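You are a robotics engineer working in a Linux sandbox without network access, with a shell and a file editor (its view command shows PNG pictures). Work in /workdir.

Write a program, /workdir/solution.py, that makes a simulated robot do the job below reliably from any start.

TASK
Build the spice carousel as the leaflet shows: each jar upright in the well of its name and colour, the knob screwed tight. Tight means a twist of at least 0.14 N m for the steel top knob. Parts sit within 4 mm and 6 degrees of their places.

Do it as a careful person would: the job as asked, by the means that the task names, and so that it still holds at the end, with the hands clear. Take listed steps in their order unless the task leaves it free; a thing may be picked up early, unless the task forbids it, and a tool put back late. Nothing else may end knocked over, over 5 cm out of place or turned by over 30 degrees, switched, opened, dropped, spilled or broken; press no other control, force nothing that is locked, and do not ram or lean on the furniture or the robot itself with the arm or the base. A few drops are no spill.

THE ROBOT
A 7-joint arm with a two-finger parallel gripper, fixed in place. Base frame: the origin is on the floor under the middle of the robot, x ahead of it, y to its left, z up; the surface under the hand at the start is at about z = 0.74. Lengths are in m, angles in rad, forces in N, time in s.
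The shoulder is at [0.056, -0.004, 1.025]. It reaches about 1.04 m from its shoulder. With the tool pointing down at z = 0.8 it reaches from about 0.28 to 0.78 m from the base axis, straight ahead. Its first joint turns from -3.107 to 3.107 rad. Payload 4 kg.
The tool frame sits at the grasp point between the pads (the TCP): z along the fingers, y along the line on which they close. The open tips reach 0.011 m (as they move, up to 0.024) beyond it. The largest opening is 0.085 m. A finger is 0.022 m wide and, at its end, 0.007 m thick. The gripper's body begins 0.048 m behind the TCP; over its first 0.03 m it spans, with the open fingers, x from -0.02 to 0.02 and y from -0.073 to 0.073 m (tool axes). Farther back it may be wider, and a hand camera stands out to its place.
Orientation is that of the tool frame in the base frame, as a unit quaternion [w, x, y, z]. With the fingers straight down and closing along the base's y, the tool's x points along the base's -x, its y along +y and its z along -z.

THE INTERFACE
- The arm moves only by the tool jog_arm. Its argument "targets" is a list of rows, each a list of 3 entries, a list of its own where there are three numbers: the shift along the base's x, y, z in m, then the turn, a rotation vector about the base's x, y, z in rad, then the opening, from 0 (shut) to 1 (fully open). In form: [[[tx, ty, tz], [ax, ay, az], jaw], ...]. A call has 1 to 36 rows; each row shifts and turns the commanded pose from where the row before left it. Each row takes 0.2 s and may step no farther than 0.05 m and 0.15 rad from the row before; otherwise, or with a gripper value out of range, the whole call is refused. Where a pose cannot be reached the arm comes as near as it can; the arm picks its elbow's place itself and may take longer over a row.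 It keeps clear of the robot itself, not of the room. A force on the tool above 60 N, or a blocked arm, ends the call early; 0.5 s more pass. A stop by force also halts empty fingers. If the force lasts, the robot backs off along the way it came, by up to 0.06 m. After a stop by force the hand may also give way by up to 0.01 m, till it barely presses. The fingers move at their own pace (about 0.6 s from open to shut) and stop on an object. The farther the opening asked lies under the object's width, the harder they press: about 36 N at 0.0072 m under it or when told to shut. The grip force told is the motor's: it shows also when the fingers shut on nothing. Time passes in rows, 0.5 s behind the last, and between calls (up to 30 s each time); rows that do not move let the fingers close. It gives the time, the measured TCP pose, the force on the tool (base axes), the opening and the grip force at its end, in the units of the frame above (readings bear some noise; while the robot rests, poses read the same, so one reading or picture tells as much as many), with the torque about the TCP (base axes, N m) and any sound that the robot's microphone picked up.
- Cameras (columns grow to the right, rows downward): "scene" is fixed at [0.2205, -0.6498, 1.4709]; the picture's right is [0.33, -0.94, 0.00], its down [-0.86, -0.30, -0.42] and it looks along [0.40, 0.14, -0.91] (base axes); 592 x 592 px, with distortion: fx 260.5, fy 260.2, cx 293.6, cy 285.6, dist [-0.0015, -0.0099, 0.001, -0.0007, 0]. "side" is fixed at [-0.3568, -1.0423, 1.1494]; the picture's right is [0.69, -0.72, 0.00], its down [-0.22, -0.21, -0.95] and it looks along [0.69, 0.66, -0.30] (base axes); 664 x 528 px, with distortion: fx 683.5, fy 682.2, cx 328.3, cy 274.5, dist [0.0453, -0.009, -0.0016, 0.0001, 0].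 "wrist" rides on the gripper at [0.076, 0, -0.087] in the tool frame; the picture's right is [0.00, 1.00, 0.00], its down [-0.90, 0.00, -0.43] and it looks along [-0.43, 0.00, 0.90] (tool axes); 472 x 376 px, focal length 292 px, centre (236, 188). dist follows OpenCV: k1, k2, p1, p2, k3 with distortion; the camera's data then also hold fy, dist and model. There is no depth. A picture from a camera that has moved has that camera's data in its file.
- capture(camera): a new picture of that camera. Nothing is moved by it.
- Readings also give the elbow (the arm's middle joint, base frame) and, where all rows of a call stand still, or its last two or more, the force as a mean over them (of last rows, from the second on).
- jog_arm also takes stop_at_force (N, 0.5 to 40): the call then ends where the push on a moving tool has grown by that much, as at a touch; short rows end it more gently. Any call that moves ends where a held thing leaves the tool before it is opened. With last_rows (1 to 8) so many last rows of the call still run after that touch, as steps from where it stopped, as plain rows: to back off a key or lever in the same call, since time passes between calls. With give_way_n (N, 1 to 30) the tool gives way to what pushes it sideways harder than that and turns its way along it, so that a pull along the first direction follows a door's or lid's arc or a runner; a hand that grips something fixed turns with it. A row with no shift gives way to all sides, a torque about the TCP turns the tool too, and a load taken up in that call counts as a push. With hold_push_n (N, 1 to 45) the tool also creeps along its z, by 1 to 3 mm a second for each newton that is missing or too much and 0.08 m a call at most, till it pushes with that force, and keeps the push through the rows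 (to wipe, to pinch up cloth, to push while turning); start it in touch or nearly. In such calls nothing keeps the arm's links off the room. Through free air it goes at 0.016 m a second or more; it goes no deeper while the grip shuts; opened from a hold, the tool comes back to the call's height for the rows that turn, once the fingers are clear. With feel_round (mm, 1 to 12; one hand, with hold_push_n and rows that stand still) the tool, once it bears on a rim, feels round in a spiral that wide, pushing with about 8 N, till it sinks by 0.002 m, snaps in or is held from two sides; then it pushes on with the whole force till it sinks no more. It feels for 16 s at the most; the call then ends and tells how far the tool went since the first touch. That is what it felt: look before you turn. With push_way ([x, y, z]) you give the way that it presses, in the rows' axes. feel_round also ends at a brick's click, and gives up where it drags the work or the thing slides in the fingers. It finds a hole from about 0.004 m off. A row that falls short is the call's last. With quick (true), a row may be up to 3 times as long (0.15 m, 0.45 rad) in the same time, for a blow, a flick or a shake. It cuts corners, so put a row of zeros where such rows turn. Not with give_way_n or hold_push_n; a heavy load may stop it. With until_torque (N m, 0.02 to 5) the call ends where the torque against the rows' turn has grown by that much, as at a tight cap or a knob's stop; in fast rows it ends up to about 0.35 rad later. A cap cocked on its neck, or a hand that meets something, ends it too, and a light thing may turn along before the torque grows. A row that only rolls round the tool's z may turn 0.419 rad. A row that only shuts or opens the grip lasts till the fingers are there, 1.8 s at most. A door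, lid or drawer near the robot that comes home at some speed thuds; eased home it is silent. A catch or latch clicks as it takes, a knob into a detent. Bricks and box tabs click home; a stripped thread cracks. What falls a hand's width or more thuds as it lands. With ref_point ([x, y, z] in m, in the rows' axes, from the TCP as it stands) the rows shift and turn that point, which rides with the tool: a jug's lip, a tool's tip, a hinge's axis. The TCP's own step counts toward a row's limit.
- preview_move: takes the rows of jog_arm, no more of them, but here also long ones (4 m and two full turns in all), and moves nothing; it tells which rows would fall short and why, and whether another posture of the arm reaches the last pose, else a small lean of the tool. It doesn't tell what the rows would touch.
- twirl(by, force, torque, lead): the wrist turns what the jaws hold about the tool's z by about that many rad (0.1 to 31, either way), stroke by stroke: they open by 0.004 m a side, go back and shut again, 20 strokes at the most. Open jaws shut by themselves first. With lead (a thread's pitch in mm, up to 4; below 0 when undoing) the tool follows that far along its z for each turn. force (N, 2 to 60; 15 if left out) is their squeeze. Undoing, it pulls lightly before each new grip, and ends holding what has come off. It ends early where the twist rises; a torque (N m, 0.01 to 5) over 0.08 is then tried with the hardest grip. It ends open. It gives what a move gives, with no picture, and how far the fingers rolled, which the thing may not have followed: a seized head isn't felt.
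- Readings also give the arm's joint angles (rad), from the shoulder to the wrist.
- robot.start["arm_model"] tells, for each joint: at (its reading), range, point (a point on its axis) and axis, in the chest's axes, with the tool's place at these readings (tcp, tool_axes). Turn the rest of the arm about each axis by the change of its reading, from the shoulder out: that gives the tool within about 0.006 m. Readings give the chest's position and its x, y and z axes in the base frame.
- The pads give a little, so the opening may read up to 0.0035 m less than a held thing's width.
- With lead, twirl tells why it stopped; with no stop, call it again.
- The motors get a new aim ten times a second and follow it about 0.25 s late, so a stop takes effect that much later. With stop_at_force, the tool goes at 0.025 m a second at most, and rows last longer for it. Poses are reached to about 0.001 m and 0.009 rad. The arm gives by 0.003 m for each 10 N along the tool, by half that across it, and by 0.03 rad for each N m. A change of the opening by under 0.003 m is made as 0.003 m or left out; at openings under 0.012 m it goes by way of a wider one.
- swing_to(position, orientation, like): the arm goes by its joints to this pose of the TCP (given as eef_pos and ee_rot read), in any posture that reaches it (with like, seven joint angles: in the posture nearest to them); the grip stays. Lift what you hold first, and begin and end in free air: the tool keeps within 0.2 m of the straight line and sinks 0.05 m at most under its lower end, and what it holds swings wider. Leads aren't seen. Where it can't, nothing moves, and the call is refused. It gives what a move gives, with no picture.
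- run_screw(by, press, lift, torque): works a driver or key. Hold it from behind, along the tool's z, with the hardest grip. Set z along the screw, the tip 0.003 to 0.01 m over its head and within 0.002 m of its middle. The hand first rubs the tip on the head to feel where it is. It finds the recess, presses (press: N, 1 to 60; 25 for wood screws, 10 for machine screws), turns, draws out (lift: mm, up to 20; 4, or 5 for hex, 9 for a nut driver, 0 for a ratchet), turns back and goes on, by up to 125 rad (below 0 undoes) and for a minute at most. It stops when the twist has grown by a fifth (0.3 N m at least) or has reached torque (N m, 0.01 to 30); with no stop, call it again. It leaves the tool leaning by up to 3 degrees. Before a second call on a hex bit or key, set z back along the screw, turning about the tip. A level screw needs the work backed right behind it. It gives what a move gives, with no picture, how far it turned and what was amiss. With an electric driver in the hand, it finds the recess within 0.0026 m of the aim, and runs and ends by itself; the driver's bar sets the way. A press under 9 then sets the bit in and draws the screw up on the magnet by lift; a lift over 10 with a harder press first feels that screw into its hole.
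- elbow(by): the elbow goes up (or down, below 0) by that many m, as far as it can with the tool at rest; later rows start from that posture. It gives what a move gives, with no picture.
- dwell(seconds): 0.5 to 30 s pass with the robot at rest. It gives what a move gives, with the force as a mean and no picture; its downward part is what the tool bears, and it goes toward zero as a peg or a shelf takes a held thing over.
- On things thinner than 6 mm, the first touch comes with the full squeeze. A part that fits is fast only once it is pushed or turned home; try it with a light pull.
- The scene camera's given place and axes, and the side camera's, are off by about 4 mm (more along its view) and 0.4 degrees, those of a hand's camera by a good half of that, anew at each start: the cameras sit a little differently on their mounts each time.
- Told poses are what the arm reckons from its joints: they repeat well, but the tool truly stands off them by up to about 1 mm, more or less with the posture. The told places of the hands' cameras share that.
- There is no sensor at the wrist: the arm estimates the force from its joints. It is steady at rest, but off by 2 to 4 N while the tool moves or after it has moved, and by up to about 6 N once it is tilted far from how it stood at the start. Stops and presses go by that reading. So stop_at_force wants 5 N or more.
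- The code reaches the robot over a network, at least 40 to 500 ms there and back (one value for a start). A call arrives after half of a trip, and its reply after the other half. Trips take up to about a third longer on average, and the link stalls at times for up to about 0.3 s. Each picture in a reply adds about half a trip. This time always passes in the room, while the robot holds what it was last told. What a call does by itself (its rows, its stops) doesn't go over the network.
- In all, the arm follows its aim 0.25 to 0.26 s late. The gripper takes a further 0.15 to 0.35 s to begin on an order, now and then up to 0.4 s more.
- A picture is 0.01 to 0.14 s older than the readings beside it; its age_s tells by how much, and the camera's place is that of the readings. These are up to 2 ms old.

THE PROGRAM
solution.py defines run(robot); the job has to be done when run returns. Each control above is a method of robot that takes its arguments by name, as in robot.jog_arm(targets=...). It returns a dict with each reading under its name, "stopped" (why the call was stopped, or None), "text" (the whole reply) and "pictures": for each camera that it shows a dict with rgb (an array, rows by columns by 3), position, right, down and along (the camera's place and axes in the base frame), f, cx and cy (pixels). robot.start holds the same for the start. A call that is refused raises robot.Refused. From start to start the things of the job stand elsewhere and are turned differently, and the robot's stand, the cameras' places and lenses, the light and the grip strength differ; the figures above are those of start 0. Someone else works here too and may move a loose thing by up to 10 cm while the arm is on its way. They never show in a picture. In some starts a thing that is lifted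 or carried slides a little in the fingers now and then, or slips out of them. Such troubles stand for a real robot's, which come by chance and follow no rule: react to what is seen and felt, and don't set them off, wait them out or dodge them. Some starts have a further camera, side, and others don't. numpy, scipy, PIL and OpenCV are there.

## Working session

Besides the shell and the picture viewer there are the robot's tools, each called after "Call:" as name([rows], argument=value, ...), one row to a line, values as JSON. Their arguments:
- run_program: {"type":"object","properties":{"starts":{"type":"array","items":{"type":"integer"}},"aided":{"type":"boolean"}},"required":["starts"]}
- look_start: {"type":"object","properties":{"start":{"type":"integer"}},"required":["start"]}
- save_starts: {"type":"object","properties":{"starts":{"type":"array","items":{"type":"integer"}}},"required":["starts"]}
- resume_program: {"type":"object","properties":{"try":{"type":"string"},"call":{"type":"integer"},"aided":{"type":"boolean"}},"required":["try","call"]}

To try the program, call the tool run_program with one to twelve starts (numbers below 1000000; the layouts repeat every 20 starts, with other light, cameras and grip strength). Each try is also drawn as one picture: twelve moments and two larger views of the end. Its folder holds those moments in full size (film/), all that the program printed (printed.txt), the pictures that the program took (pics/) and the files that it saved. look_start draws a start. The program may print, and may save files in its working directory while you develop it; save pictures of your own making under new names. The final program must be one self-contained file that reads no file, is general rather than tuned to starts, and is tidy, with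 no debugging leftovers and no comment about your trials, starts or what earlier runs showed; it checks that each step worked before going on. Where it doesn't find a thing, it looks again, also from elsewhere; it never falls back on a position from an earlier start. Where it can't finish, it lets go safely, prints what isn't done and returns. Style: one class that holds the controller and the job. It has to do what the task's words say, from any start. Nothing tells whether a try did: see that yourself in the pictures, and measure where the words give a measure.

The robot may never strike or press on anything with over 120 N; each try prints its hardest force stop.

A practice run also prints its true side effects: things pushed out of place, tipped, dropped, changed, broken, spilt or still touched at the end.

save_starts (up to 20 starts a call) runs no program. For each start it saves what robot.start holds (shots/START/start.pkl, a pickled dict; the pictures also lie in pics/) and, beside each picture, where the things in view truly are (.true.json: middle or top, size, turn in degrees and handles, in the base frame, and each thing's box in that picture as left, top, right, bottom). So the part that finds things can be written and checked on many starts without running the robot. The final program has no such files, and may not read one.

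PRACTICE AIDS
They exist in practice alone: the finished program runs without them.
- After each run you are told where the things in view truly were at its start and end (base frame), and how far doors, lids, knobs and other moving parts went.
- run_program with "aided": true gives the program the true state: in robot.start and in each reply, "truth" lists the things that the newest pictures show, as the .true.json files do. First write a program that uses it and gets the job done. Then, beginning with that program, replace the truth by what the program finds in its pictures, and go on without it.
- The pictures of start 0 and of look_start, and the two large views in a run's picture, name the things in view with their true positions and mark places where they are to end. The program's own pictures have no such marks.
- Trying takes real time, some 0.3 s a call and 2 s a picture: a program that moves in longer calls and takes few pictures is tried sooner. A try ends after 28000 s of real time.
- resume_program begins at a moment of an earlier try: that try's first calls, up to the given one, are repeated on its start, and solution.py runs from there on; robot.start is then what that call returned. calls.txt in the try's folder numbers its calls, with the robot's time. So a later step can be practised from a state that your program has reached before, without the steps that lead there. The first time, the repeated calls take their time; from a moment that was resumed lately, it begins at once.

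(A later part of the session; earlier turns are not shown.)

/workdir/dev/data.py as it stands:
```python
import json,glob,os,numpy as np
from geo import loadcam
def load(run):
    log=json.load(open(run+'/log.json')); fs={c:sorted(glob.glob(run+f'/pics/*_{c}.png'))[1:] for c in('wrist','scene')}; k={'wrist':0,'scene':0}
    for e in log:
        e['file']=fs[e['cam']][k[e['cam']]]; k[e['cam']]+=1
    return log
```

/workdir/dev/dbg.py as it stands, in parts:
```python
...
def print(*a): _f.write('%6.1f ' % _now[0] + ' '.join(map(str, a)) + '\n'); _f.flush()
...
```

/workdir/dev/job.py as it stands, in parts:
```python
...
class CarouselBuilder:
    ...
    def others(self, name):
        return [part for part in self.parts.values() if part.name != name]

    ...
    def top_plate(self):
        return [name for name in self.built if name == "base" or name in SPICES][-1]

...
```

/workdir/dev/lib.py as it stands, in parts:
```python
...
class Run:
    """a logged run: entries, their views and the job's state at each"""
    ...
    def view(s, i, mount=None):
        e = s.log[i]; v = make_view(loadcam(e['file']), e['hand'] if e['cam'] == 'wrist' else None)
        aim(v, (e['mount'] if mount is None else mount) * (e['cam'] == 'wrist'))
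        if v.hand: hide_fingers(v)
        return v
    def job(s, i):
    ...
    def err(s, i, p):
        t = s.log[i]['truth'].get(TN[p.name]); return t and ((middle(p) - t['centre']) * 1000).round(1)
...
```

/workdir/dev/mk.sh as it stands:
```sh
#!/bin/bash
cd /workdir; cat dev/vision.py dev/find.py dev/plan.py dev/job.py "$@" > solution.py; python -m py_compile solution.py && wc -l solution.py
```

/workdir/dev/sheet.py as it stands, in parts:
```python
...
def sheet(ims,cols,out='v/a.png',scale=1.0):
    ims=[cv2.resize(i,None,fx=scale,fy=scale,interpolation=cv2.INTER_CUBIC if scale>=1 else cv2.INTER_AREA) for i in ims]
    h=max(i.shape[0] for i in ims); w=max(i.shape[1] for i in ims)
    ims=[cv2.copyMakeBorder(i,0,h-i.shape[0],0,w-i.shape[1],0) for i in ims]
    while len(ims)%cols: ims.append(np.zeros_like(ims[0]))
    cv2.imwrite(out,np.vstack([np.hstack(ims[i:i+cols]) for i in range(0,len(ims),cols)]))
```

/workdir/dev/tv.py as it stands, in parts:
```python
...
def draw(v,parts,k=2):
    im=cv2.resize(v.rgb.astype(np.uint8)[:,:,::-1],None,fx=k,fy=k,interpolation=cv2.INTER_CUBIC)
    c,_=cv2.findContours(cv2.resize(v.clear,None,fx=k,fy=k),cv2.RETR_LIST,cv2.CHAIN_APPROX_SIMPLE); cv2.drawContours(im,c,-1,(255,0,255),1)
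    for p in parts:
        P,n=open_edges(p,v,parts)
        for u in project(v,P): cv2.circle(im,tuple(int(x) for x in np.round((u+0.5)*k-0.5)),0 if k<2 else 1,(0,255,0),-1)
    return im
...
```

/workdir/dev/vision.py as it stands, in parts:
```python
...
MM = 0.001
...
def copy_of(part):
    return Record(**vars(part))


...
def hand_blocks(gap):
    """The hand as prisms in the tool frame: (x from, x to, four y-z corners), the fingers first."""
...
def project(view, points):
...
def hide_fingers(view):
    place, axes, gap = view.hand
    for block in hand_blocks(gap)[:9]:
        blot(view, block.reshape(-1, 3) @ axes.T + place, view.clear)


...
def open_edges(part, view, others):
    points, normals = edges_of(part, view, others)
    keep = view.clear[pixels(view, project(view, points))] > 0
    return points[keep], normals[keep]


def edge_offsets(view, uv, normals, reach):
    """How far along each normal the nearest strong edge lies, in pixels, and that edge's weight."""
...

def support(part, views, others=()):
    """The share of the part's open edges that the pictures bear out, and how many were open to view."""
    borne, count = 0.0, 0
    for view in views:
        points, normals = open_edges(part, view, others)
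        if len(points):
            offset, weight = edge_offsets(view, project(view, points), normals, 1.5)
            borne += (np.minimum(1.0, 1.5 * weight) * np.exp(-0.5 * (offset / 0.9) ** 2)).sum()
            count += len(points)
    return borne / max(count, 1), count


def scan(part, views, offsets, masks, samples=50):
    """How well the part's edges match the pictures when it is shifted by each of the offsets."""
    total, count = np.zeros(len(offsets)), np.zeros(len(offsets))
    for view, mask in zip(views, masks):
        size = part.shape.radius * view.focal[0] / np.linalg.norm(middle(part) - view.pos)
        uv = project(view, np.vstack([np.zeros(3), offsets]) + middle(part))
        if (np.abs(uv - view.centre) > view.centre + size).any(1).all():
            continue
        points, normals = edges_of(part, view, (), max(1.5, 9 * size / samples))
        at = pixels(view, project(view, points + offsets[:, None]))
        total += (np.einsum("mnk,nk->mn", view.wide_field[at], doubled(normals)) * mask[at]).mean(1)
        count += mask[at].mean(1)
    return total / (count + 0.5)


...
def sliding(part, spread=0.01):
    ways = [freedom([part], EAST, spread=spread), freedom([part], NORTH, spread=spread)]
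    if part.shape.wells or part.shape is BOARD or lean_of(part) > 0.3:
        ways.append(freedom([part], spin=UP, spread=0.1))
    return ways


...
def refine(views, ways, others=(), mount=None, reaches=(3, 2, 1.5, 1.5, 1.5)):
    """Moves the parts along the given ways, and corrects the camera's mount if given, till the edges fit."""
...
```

```bash
cd /workdir; sed -n '1,48p;63,75p;102,135p' runs/007_start3/out.txt | cut -c1-230
```

```text
  10.6     swing_to [0.4738, -0.0715, 1.0451] F [-1.9, -0.9, -0.4] gap 0.0851   
  25.0   search 1 missing ['chili', 'cayenne', 'turmeric', 'sumac', 'pepper', 'thyme', 'juniper', 'salt', 'clove', 'spacer', 'bearing', 'knob'] (4.9s)
  41.6     swing_to [0.3225, -0.3284, 1.0449] F [1.0, 0.4, -0.8] gap 0.0851   
  51.2     swing_to [0.4094, -0.2331, 1.0449] F [0.1, -1.5, -0.5] gap 0.0851   
  62.5     swing_to [0.2248, -0.3863, 1.0451] F [0.6, -0.1, -2.4] gap 0.0851   
  66.6   calibrate [ 0.1  0.2  2.6 -3.3  5.4  4.3] level 0.7491 (0.7s)
  66.6   search 1 missing [] (11.5s)
  66.6   calibrate [ 0.1  0.2  2.7 -3.3  5.3  4.2] level 0.7491 (2.2s)
  66.6   fit_carousel True 0.82/1684 err[-1.   0.   1.3] tilt 0/0 (0.2s)
  66.6   confirm missing [] built 1 base0.82/1684 bamb0.77/3937 waln0.79/4641 caye0.89/144 chil0.89/155 spac0.89/316 suma0.89/93 clov0.88/140 pepp0.87/149 juni0.87/93 turm0.86/99 thym0.84/135 salt0.80/99 knob0.75/462 bear0.75/425 
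  66.6   survey ok (23.6s)
  66.6 INSTALL bearing
  66.6   plan bearing (3.84, 0.87, 0.0) (0.2s)
  92.8   refit bearing True 0.84/69 err[-0.6  0.1  1.8] tilt 0/1 (0.0s)
  94.5   refit bearing True 0.82/120 err[-0.4  0.   1.8] tilt 0/1 (0.0s)
 103.2   pick gap 0.0511 q [ 0.25  1.27  0.95  1.44 -0.17  1.17 -1.93] nominal [-0.23  1.07  0.    1.42  0.67  1.33 -2.61] (0.1s)
 104.5   refit_held 0.72/134 off [-11.5  -0.   21.9] err[0.8 0.7 1.7] tilt 0/1 (0.1s)
 109.6     jog_arm [0.44, -0.3972, 0.9004] F [-1.7, -1.6, -0.5] gap 0.0403 stopped in row 22: the held thing left the tool; the command  
 109.6 Setback: the bearing slipped out of the fingers
 118.8     swing_to [0.3683, -0.2847, 1.0454] F [0.6, -1.3, -0.9] gap 0.0851   
 132.9   fit_carousel True 0.76/572 err[-0.8  0.   1.3] tilt 0/0 (0.1s)
 132.9   confirm missing ['bearing'] built 1 base0.76/610 bamb0.79/2060 waln0.79/2435 caye0.89/130 chil0.89/152 spac0.93/121 suma0.90/95 clov0.89/130 pepp0.83/135 juni0.90/95 turm0.84/100 thym0.80/136 salt0.79/101 knob0.72/231 (1.
 132.9   survey sumac [ 0.642 -0.103  0.754] err[-0.5  0.1  2.2] tilt 0/0; bearing [ 0.433 -0.395  0.764] err[ 0.  -0.3  1.9] tilt 21/20 (3.5s)
 132.9 INSTALL bearing
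 132.9   plan bearing None (0.2s)
 132.9   plan bearing (1.22, 0.3, 0.0) (0.2s)
 141.3   refit bearing True 0.87/75 err[ 0.1 -0.5  1.9] tilt 21/20 (0.0s)
 142.9   refit bearing True 0.79/122 err[ 0.2 -0.2  1.9] tilt 21/20 (0.0s)
 151.3   pick gap 0.0503 q [-0.95  0.78 -0.23  1.66  0.25  0.6   1.78] nominal [-0.81  0.76  0.    1.67 -0.04  0.58  2.02] (0.1s)
 152.6   refit_held 0.73/130 off [-10.1  -0.   21. ] err[0.2 1.8 3.2] tilt 21/18 (0.0s)
 155.9   carry q [-1.2   0.82 -0.42  1.66  0.11  0.85  2.02] nominal [-0.94  0.76  0.    1.67 -0.28  0.87  2.36] (0.1s)
 158.3     jog_arm [0.3816, -0.3251, 0.7797] F [-0.1, -0.3, -2.0] gap 0.0503 stopped in row 5: the force on the tool changed by as much a  
 158.3   lower short 7.8 (0.0s)
 180.8   fit_carousel True 0.86/607 err[-0.8 -0.   1.3] tilt 0/0 (0.1s)
 180.8   confirm missing [] built 1 base0.86/607 bamb0.78/2061 waln0.80/2421 caye0.89/130 chil0.91/154 spac0.90/118 suma0.87/95 clov0.87/130 pepp0.83/136 juni0.90/95 turm0.85/100 thym0.78/136 salt0.83/101 knob0.71/236 bear0.81/171
 180.8   survey clove [ 0.146 -0.623  0.754] err[-0.3  0.1  2.3] tilt 0/1; juniper [ 0.096 -0.675  0.754] err[0.  0.2 2.3] tilt 0/0; salt [ 0.157 -0.733  0.754] err[0.5 0.5 2.1] tilt 0/1; bearing [ 0.38  -0.33   0.754] err[0.1 0.3
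 180.8 INSTALL bearing
 180.8   plan bearing (3.67, 0.87, 0.17) (0.2s)
 187.0   refit bearing True 0.80/69 err[-0.3  0.8  2.3] tilt 0/1 (0.0s)
 188.7   refit bearing True 0.79/120 err[0.5 0.6 2.3] tilt 0/1 (0.0s)
 197.4   pick gap 0.0514 q [ 0.24  1.56  1.44  1.43 -0.66  1.35 -1.58] nominal [-0.36  1.08  0.    1.4   0.67  1.35 -2.64] (0.1s)
 198.7   refit_held 0.56/137 off [-11.7   0.   22.2] err[0.6 0.1 2.5] tilt 0/2 (0.1s)
 204.9   carry q [-0.04  1.33  1.55  0.98 -0.5   1.52 -1.37] nominal [-0.48  0.98  0.    0.95  0.79  1.62 -2.09] (0.1s)
 204.9   refit_held 0.62/133 off [-11.7   0.   22.2] err[0.3 0.  1.7] tilt 1/0 (0.1s)
 204.9   fit_carousel True 0.67/36 err[-0.7 -0.1  1.3] tilt 0/0 (0.0s)
 218.2     jog_arm [0.4495, -0.4519, 0.7916] F [-0.3, -2.3, 1.0] gap 0.0511 stopped in row 17: the force on the tool changed by as much   
 218.2   lower short 0.6 (0.0s)
 222.8   fit_carousel True 0.81/194 err[-0.8 -0.4  1.3] tilt 0/0 (0.0s)
 270.1 INSTALL pepper
 270.1   plan pepper (5.24, 0, 0.0) (0.7s)
 276.8   refit pepper True 0.71/58 err[-0.9 -0.5  1.4] tilt 0/0 (0.0s)
 278.3   refit pepper True 0.85/92 err[-0.5 -0.6  1.4] tilt 0/0 (0.0s)
 286.9   pick gap 0.04 q [-0.22  0.99  0.29  1.04 -0.26  1.14 -0.56] nominal [-0.34  0.98  0.    1.04  0.    1.12 -0.71] (0.1s)
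 288.2   refit_held 0.71/89 off [-0.4  0.  59.9] err[-0.1 -0.1  1.3] tilt 0/0 (0.0s)
 294.8   carry q [-0.62  0.79  0.31  1.26 -0.25  1.13 -0.24] nominal [-0.78  0.78  0.    1.26 -0.    1.11 -0.41] (0.1s)
 294.8   refit_held 0.38/90 off [-0.4  0.  59.9] err[-0.2  0.8  1.5] tilt 0/1 (0.0s)
 294.8   fit_carousel True 0.77/979 err[ 0.2 -0.   1.8] tilt 0/0 yaw -134.0 (0.1s)
 299.8     jog_arm [0.4685, -0.4045, 0.8441] F [0.0, -1.8, 2.7] gap 0.0392 stopped in row 16: the force on the tool changed by as much   
 299.8   lower short 3.5 (0.0s)
 304.2   fit_carousel True 0.79/798 err[-0.5  0.4  1.8] tilt 0/0 yaw -135.0 (0.1s)
 304.2   refit pepper True 0.91/49 err[-0.6  0.   1.8] tilt 0/0 (0.0s)
 377.2 INSTALL turmeric
 377.2   plan turmeric (5.76, 0, 0.17) (0.5s)
 381.5   refit turmeric True 0.94/58 err[ 0.5 -0.8  0.9] tilt 0/0 (0.0s)
 383.2   refit turmeric True 0.85/92 err[ 0.4 -0.6  0.9] tilt 0/0 (0.0s)
 392.1   pick gap 0.0396 q [-0.23  1.07  0.06  0.83 -0.05  1.24 -0.26] nominal [-0.24  1.07  0.    0.83  0.    1.24 -0.28] (0.1s)
 393.3   refit_held 0.54/89 off [ 0.  -0.  59.7] err[ 0.  -0.8  1.1] tilt 0/0 (0.0s)
 397.6     jog_arm [0.6381, -0.3297, 0.8339] F [-1.2, -1.7, 1.6] gap 0.0285 stopped in row 17: the held thing left the tool; the command  
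 397.6 Setback: the turmeric slipped out of the fingers
 414.8   fit_carousel True 0.75/1715 err[-0.1 -0.1  1.8] tilt 0/0 yaw -134.0 (0.5s)
 414.8   confirm missing ['turmeric'] built 6 base0.59/98 bamb0.78/2021 waln0.76/1661 caye0.88/129 chil0.90/103 spac0.93/118 suma0.93/95 clov0.87/130 pepp0.84/125 juni0.89/95 thym0.80/136 salt0.83/101 knob0.73/236 bear0.00/0 (1.4s
 414.8   survey juniper [ 0.096 -0.675  0.754] err[-0.2  0.1  2.2] tilt 0/0; bearing [ 0.442 -0.458  0.768] err[-0.1  0.9  2.3] tilt 0/0 (3.4s)
 414.8 INSTALL turmeric
 414.8   plan turmeric (5.59, 0, 0.17) (0.5s)
 424.0   refit turmeric True 0.96/58 err[0.  0.1 1.3] tilt 0/1 (0.0s)
 425.5   refit turmeric True 0.93/92 err[0.1 0.1 1.3] tilt 0/1 (0.0s)
 434.7   pick gap 0.04 q [-0.36  1.08  0.35  0.83 -0.32  1.27 -0.06] nominal [-0.48  1.08  0.    0.82 -0.01  1.25 -0.21] (0.1s)
 436.0   refit_held 0.81/90 off [-0.2 -0.  60.7] err[ 0.4 -0.3  1.5] tilt 0/1 (0.1s)
 443.0   carry q [-0.81  0.98  0.32  0.87 -0.27  1.33  0.4 ] nominal [-0.92  0.97  0.    0.86 -0.    1.31  0.27] (0.2s)
 443.0   refit_held 0.63/91 off [-0.2 -0.  60.7] err[0.5 0.3 1. ] tilt 0/0 (0.0s)
 443.0   fit_carousel True 0.75/501 err[ 0.5 -0.4  1.8] tilt 0/0 yaw -134.0 (0.1s)
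 448.8   lower short -1.3 (0.0s)
 453.6   fit_carousel True 0.73/505 err[-0.  -0.3  1.8] tilt 0/0 yaw -133.0 (0.1s)
 453.6   refit turmeric True 0.96/47 err[-0.   0.3  1.6] tilt 0/0 (0.0s)
 453.6 INSTALL sumac
 453.6   plan sumac (5.76, 0, 0.17) (0.7s)
 458.0   refit sumac True 0.94/58 err[-0.5  0.3  1.6] tilt 0/0 (0.0s)
 459.6   refit sumac True 0.92/92 err[-0.2  0.4  1.6] tilt 0/0 (0.0s)
 468.7   pick gap 0.04 q [-0.03  0.9   0.28  1.25 -0.26  1.04 -0.18] nominal [-0.17  0.89  0.    1.24  0.    1.02 -0.35] (0.1s)
 470.0   refit_held 0.72/90 off [-1.  0. 60.] err[0.1 0.6 1.7] tilt 0/0 (0.1s)
 479.5   carry q [-0.71  0.96  0.27  0.92 -0.23  1.3   0.44] nominal [-0.81  0.95  0.    0.91  0.    1.29  0.33] (0.2s)
 479.5   refit_held 0.93/89 off [-0.  0. 58.] err[ 1.5 -0.2  3.1] tilt 0/1 (0.0s)
 479.5   fit_carousel True 0.77/279 err[ 0.2 -0.3  1.8] tilt 0/1 yaw -133.0 (0.1s)
 484.9     jog_arm [0.5009, -0.4671, 0.8409] F [0.7, -0.2, 1.7] gap 0.04 stopped in row 18: the force on the tool changed by as much   
 484.9   lower short 2.3 (0.0s)
```

View /workdir/runs/007_start3/film.png

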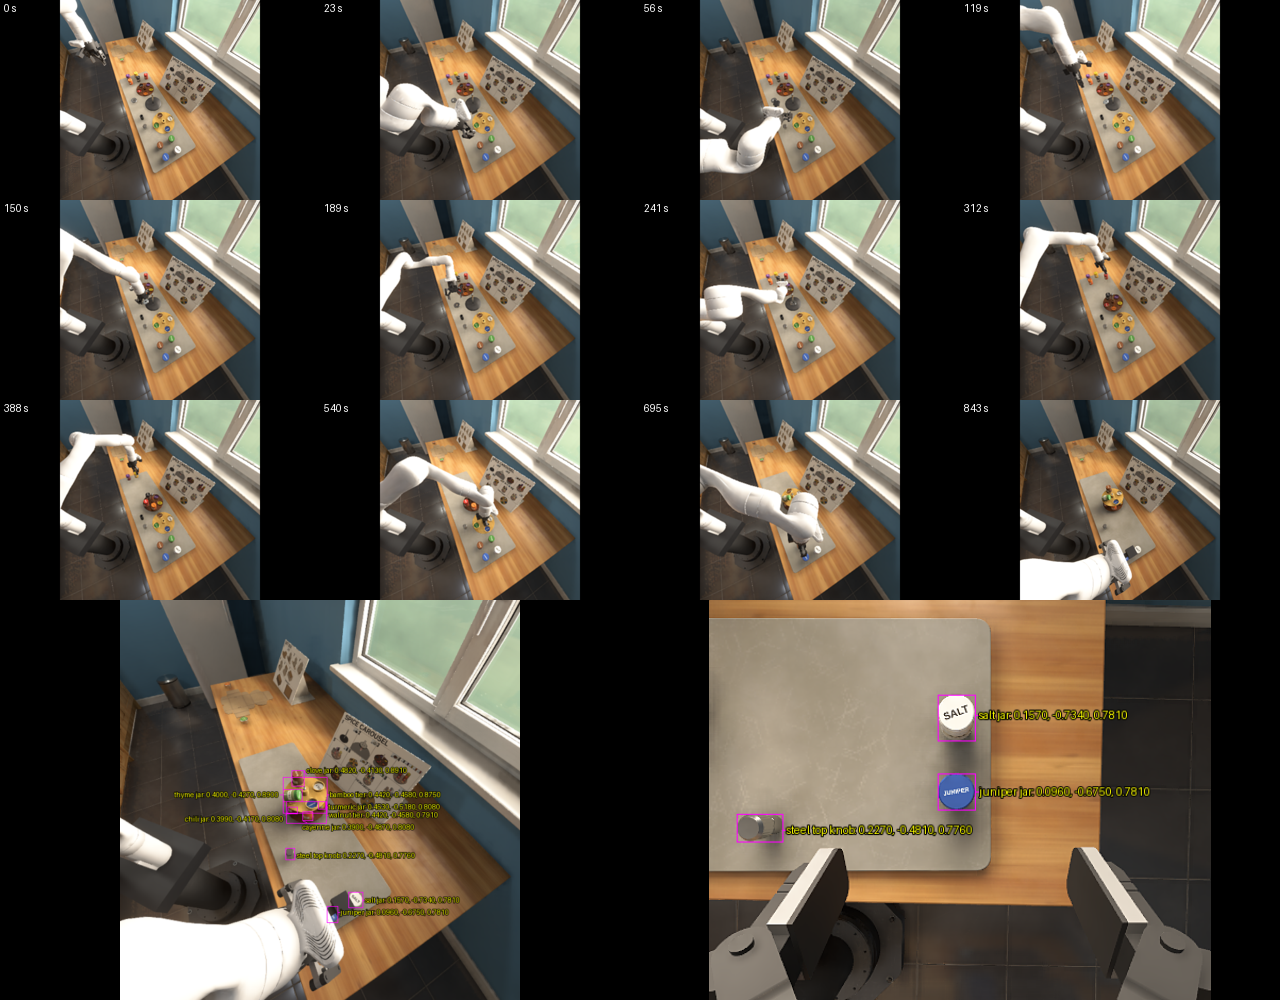

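```bash
cat > /workdir/dev/a3.py <<'EOF'
from lib import *
ims=[]
for rn in ('007_start3',):
    R=Run(rn)
    for i,e in enumerate(R.log):
        if e['held'] and 'seat' in e['where'] and e['held'] in ('bearing','walnut tier','spacer','bamboo tier','pepper','sumac'):
            j=R.job(i); ims.append(draw(R.view(i),list(j.parts.values()),1))
R=Run('007_start16')
for i,e in enumerate(R.log):
    if e['held'] and 'seat' in e['where'] and e['held'] in ('bearing','knob','salt'):
        j=R.job(i); ims.append(draw(R.view(i),list(j.parts.values()),1))
sheet(ims,3,scale=1.25)
EOF
cd /workdir && python3 dev/a3.py
```

```text
(no output)
```

View /workdir/v/a.png

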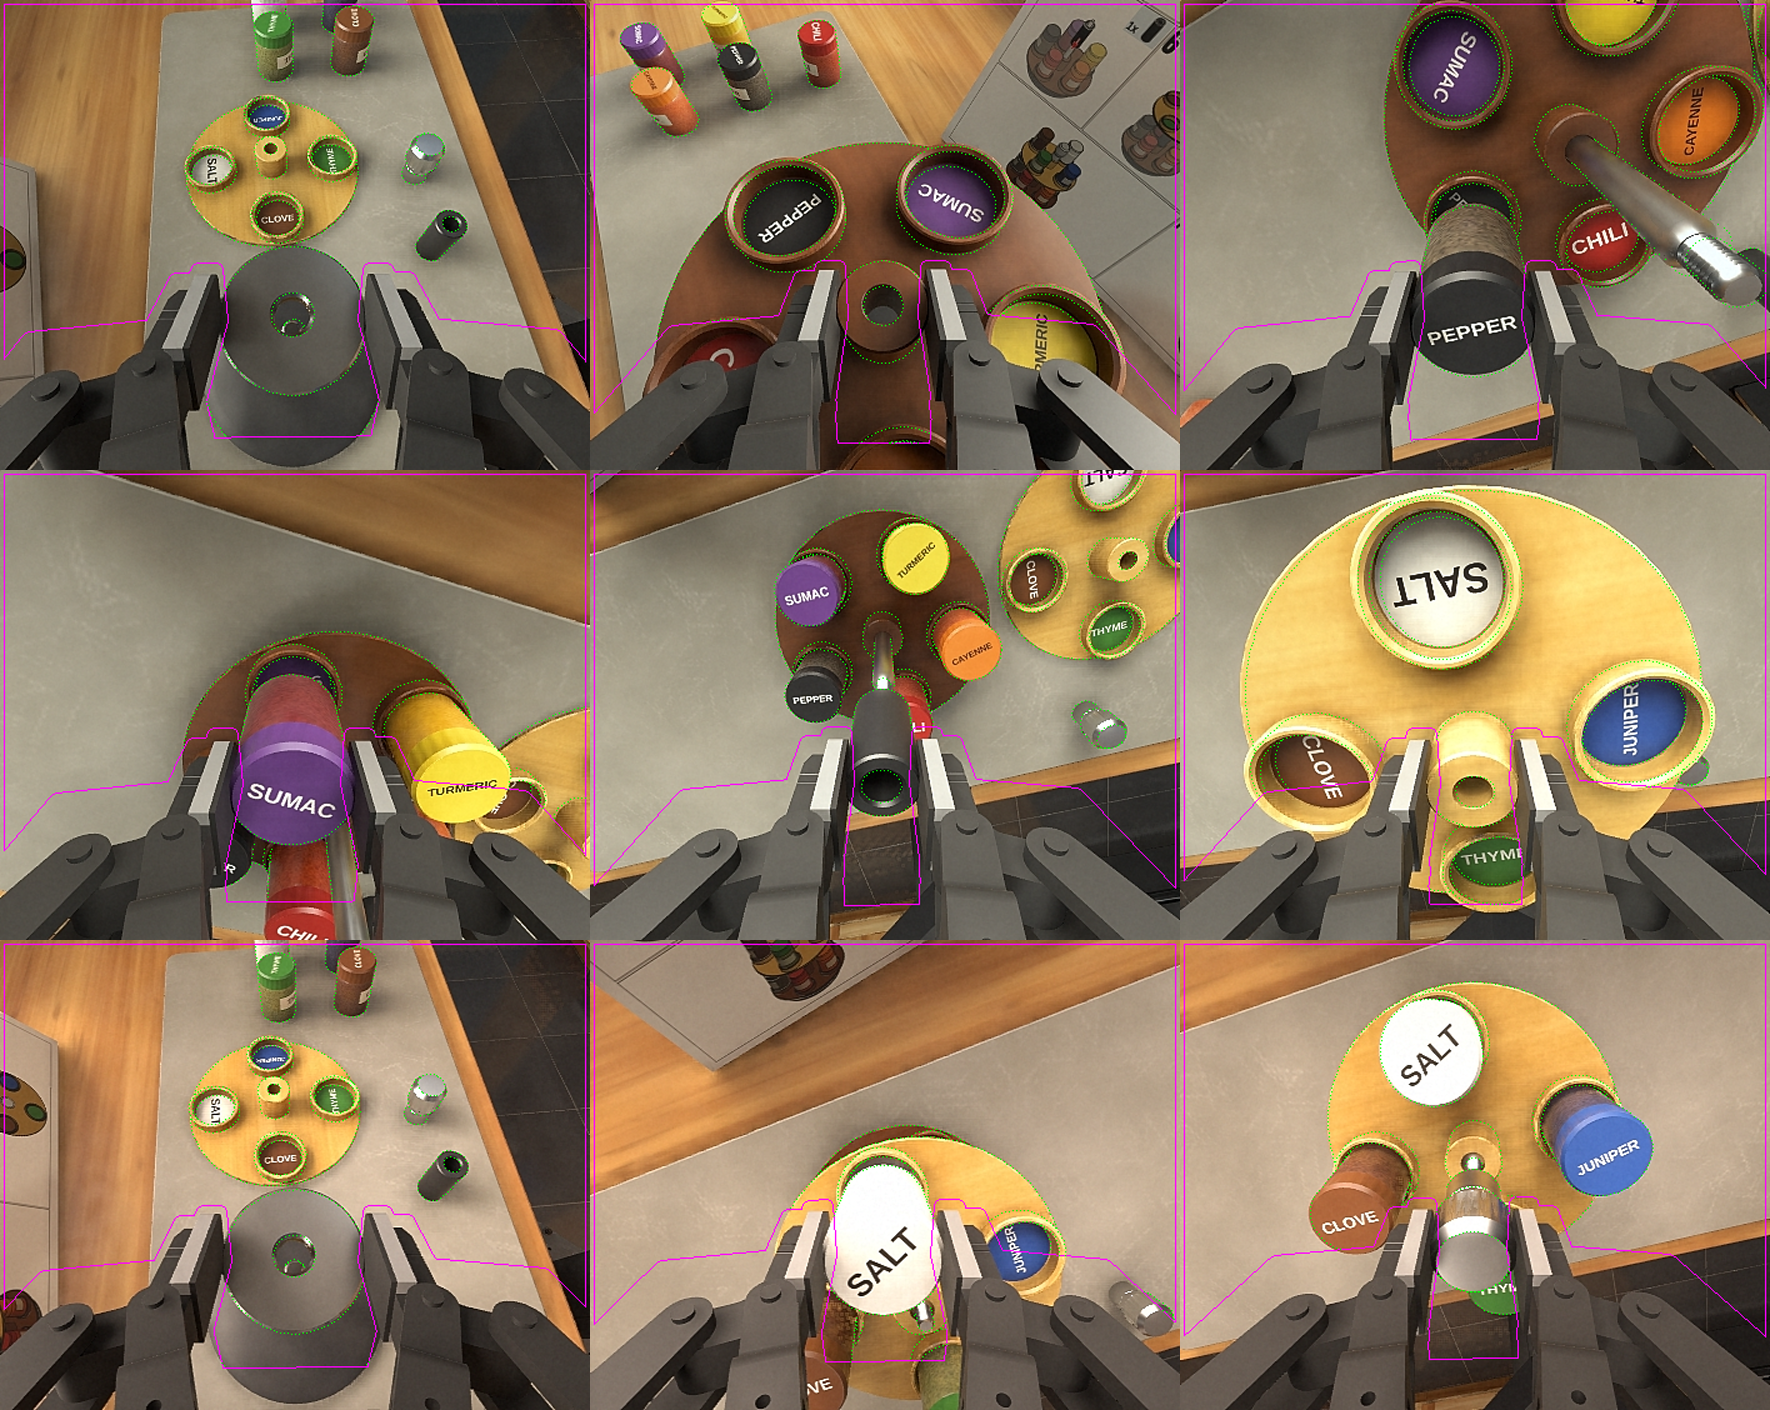

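```bash
cd /workdir; python3 - <<'EOF'
import re
p='dev/vision.py'; s=open(p).read()
s=s.replace("hand_blocks(gap)[:9]","hand_blocks(gap)[:8]")
a=s.index("def support("); b=s.index("def scan(")
s=s[:a]+'''def edge_votes(part, views, others):
    """For each of six sides of the part, how many edge points the pictures bear out and how many are open to view."""
    borne, count = np.zeros(6), np.zeros(6)
    for view in views:
        points, normals = open_edges(part, view, others)
        if len(points):
            offset, weight = edge_offsets(view, project(view, points), normals, 1.5)
            outward = normals @ view.axes[:2]
            side = np.floor(np.arctan2(outward[:, 1], outward[:, 0]) * 3 / math.pi).astype(int) % 6
            borne += np.bincount(side, np.minimum(1.0, 1.5 * weight) * np.exp(-0.5 * (offset / 0.9) ** 2), 6)
            count += np.bincount(side, minlength=6)
    return borne, count


def support(part, views, others=()):
    """The share of the part's open edge points that the pictures bear out, and how many are open to view."""
    borne, count = edge_votes(part, views, others)
    return borne.sum() / max(count.sum(), 1), count.sum()


def evidence(part, views, others):
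    """How surely the pictures show the part from all its sides, from 0 to 1."""
    borne, count = edge_votes(part, views, others)
    return (borne / (count + 1)).mean()


'''+s[b:]
open(p,'w').write(s)
EOF
cat > dev/a4.py <<'EOF'
from lib import *
rows=[]
for rn in ('007_start3','007_start16'):
    R=Run(rn)
    for i,e in enumerate(R.log):
        if e['cam']!='wrist' or 'tour' in e['where'] or e['time']>(600 if rn.endswith('3') else 815): continue
        j=R.job(i); v=R.view(i)
        for n,p in j.parts.items():
            if n==e['held'] or (n in j.built and n!=j.top_plate()): continue
            er=R.err(i,p)
            sh,c=support(p,[v],j.others(n))
            if c<15: continue
            q=copy_of(p); refine([v],sliding(q,1.5*MM),j.others(n),reaches=(2.5,1.5)); sh2,_=support(q,[v],j.others(n))
            rows.append((sh,sh2,c,rn,i,n,e['where'][-2:],np.abs(er).max(),np.linalg.norm(p.pos-v.pos)))
rows.sort(key=lambda r:r[1]); print(len(rows))
for r in rows[:26]: print('%.2f %.2f %4d'%r[:3],*r[3:7],'err %.0f dist %.2f'%r[7:])
print(np.percentile([r[0] for r in rows],[1,2,5,10,50]),np.percentile([r[1] for r in rows],[1,2,5,10,50]))
EOF
python3 dev/a4.py
```

```text
437
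0.15 0.15  116 007_start16 13 bearing ['pick', 'look'] err 24 dist 0.18
0.21 0.22  120 007_start16 89 knob ['install', 'look'] err 9 dist 0.20
0.46 0.51   28 007_start16 62 knob ['carry', 'look'] err 1 dist 0.26
0.50 0.60 1084 007_start3 83 bamboo tier ['install', 'look'] err 1 dist 0.19
0.60 0.60   17 007_start16 54 knob ['install', 'look'] err 1 dist 0.45
0.63 0.62   32 007_start16 43 knob ['seat', 'look'] err 1 dist 0.31
0.55 0.63   42 007_start16 29 base ['install', 'look'] err 1 dist 0.32
0.64 0.65   42 007_start3 39 base ['install', 'look'] err 1 dist 0.31
0.65 0.66   34 007_start3 73 knob ['install', 'look'] err 2 dist 0.44
0.44 0.66   38 007_start16 42 turmeric ['carry', 'look'] err 1 dist 0.18
0.53 0.68   36 007_start16 41 turmeric ['pick', 'look'] err 1 dist 0.20
0.63 0.68  378 007_start3 77 walnut tier ['seat', 'look'] err 2 dist 0.30
0.64 0.69   50 007_start16 59 spacer ['install', 'look'] err 1 dist 0.24
0.61 0.70   76 007_start16 29 bamboo tier ['install', 'look'] err 1 dist 0.34
0.67 0.70   37 007_start16 24 thyme ['install', 'look'] err 1 dist 0.50
0.60 0.70  273 007_start3 74 walnut tier ['pick', 'look'] err 2 dist 0.29
0.71 0.70  774 007_start16 69 bamboo tier ['install', 'look'] err 1 dist 0.21
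0.52 0.71  234 007_start3 76 walnut tier ['carry', 'look'] err 2 dist 0.19
0.68 0.71   21 007_start3 81 knob ['carry', 'look'] err 2 dist 0.26
0.70 0.71  385 007_start3 73 walnut tier ['install', 'look'] err 2 dist 0.29
0.68 0.71  755 007_start16 43 walnut tier ['seat', 'look'] err 1 dist 0.19
0.66 0.71  495 007_start3 68 walnut tier ['install', 'look'] err 2 dist 0.29
0.68 0.71  172 007_start3 64 walnut tier ['pick', 'look'] err 2 dist 0.39
0.57 0.71  796 007_start16 74 bamboo tier ['install', 'look'] err 1 dist 0.22
0.68 0.71   39 007_start3 53 knob ['seat', 'look'] err 2 dist 0.31
0.70 0.71  379 007_start16 54 walnut tier ['install', 'look'] err 1 dist 0.30
[0.4351 0.4775 0.5803 0.6323 0.7793] [0.6085 0.6645 0.7098 0.7383 0.859 ]
```

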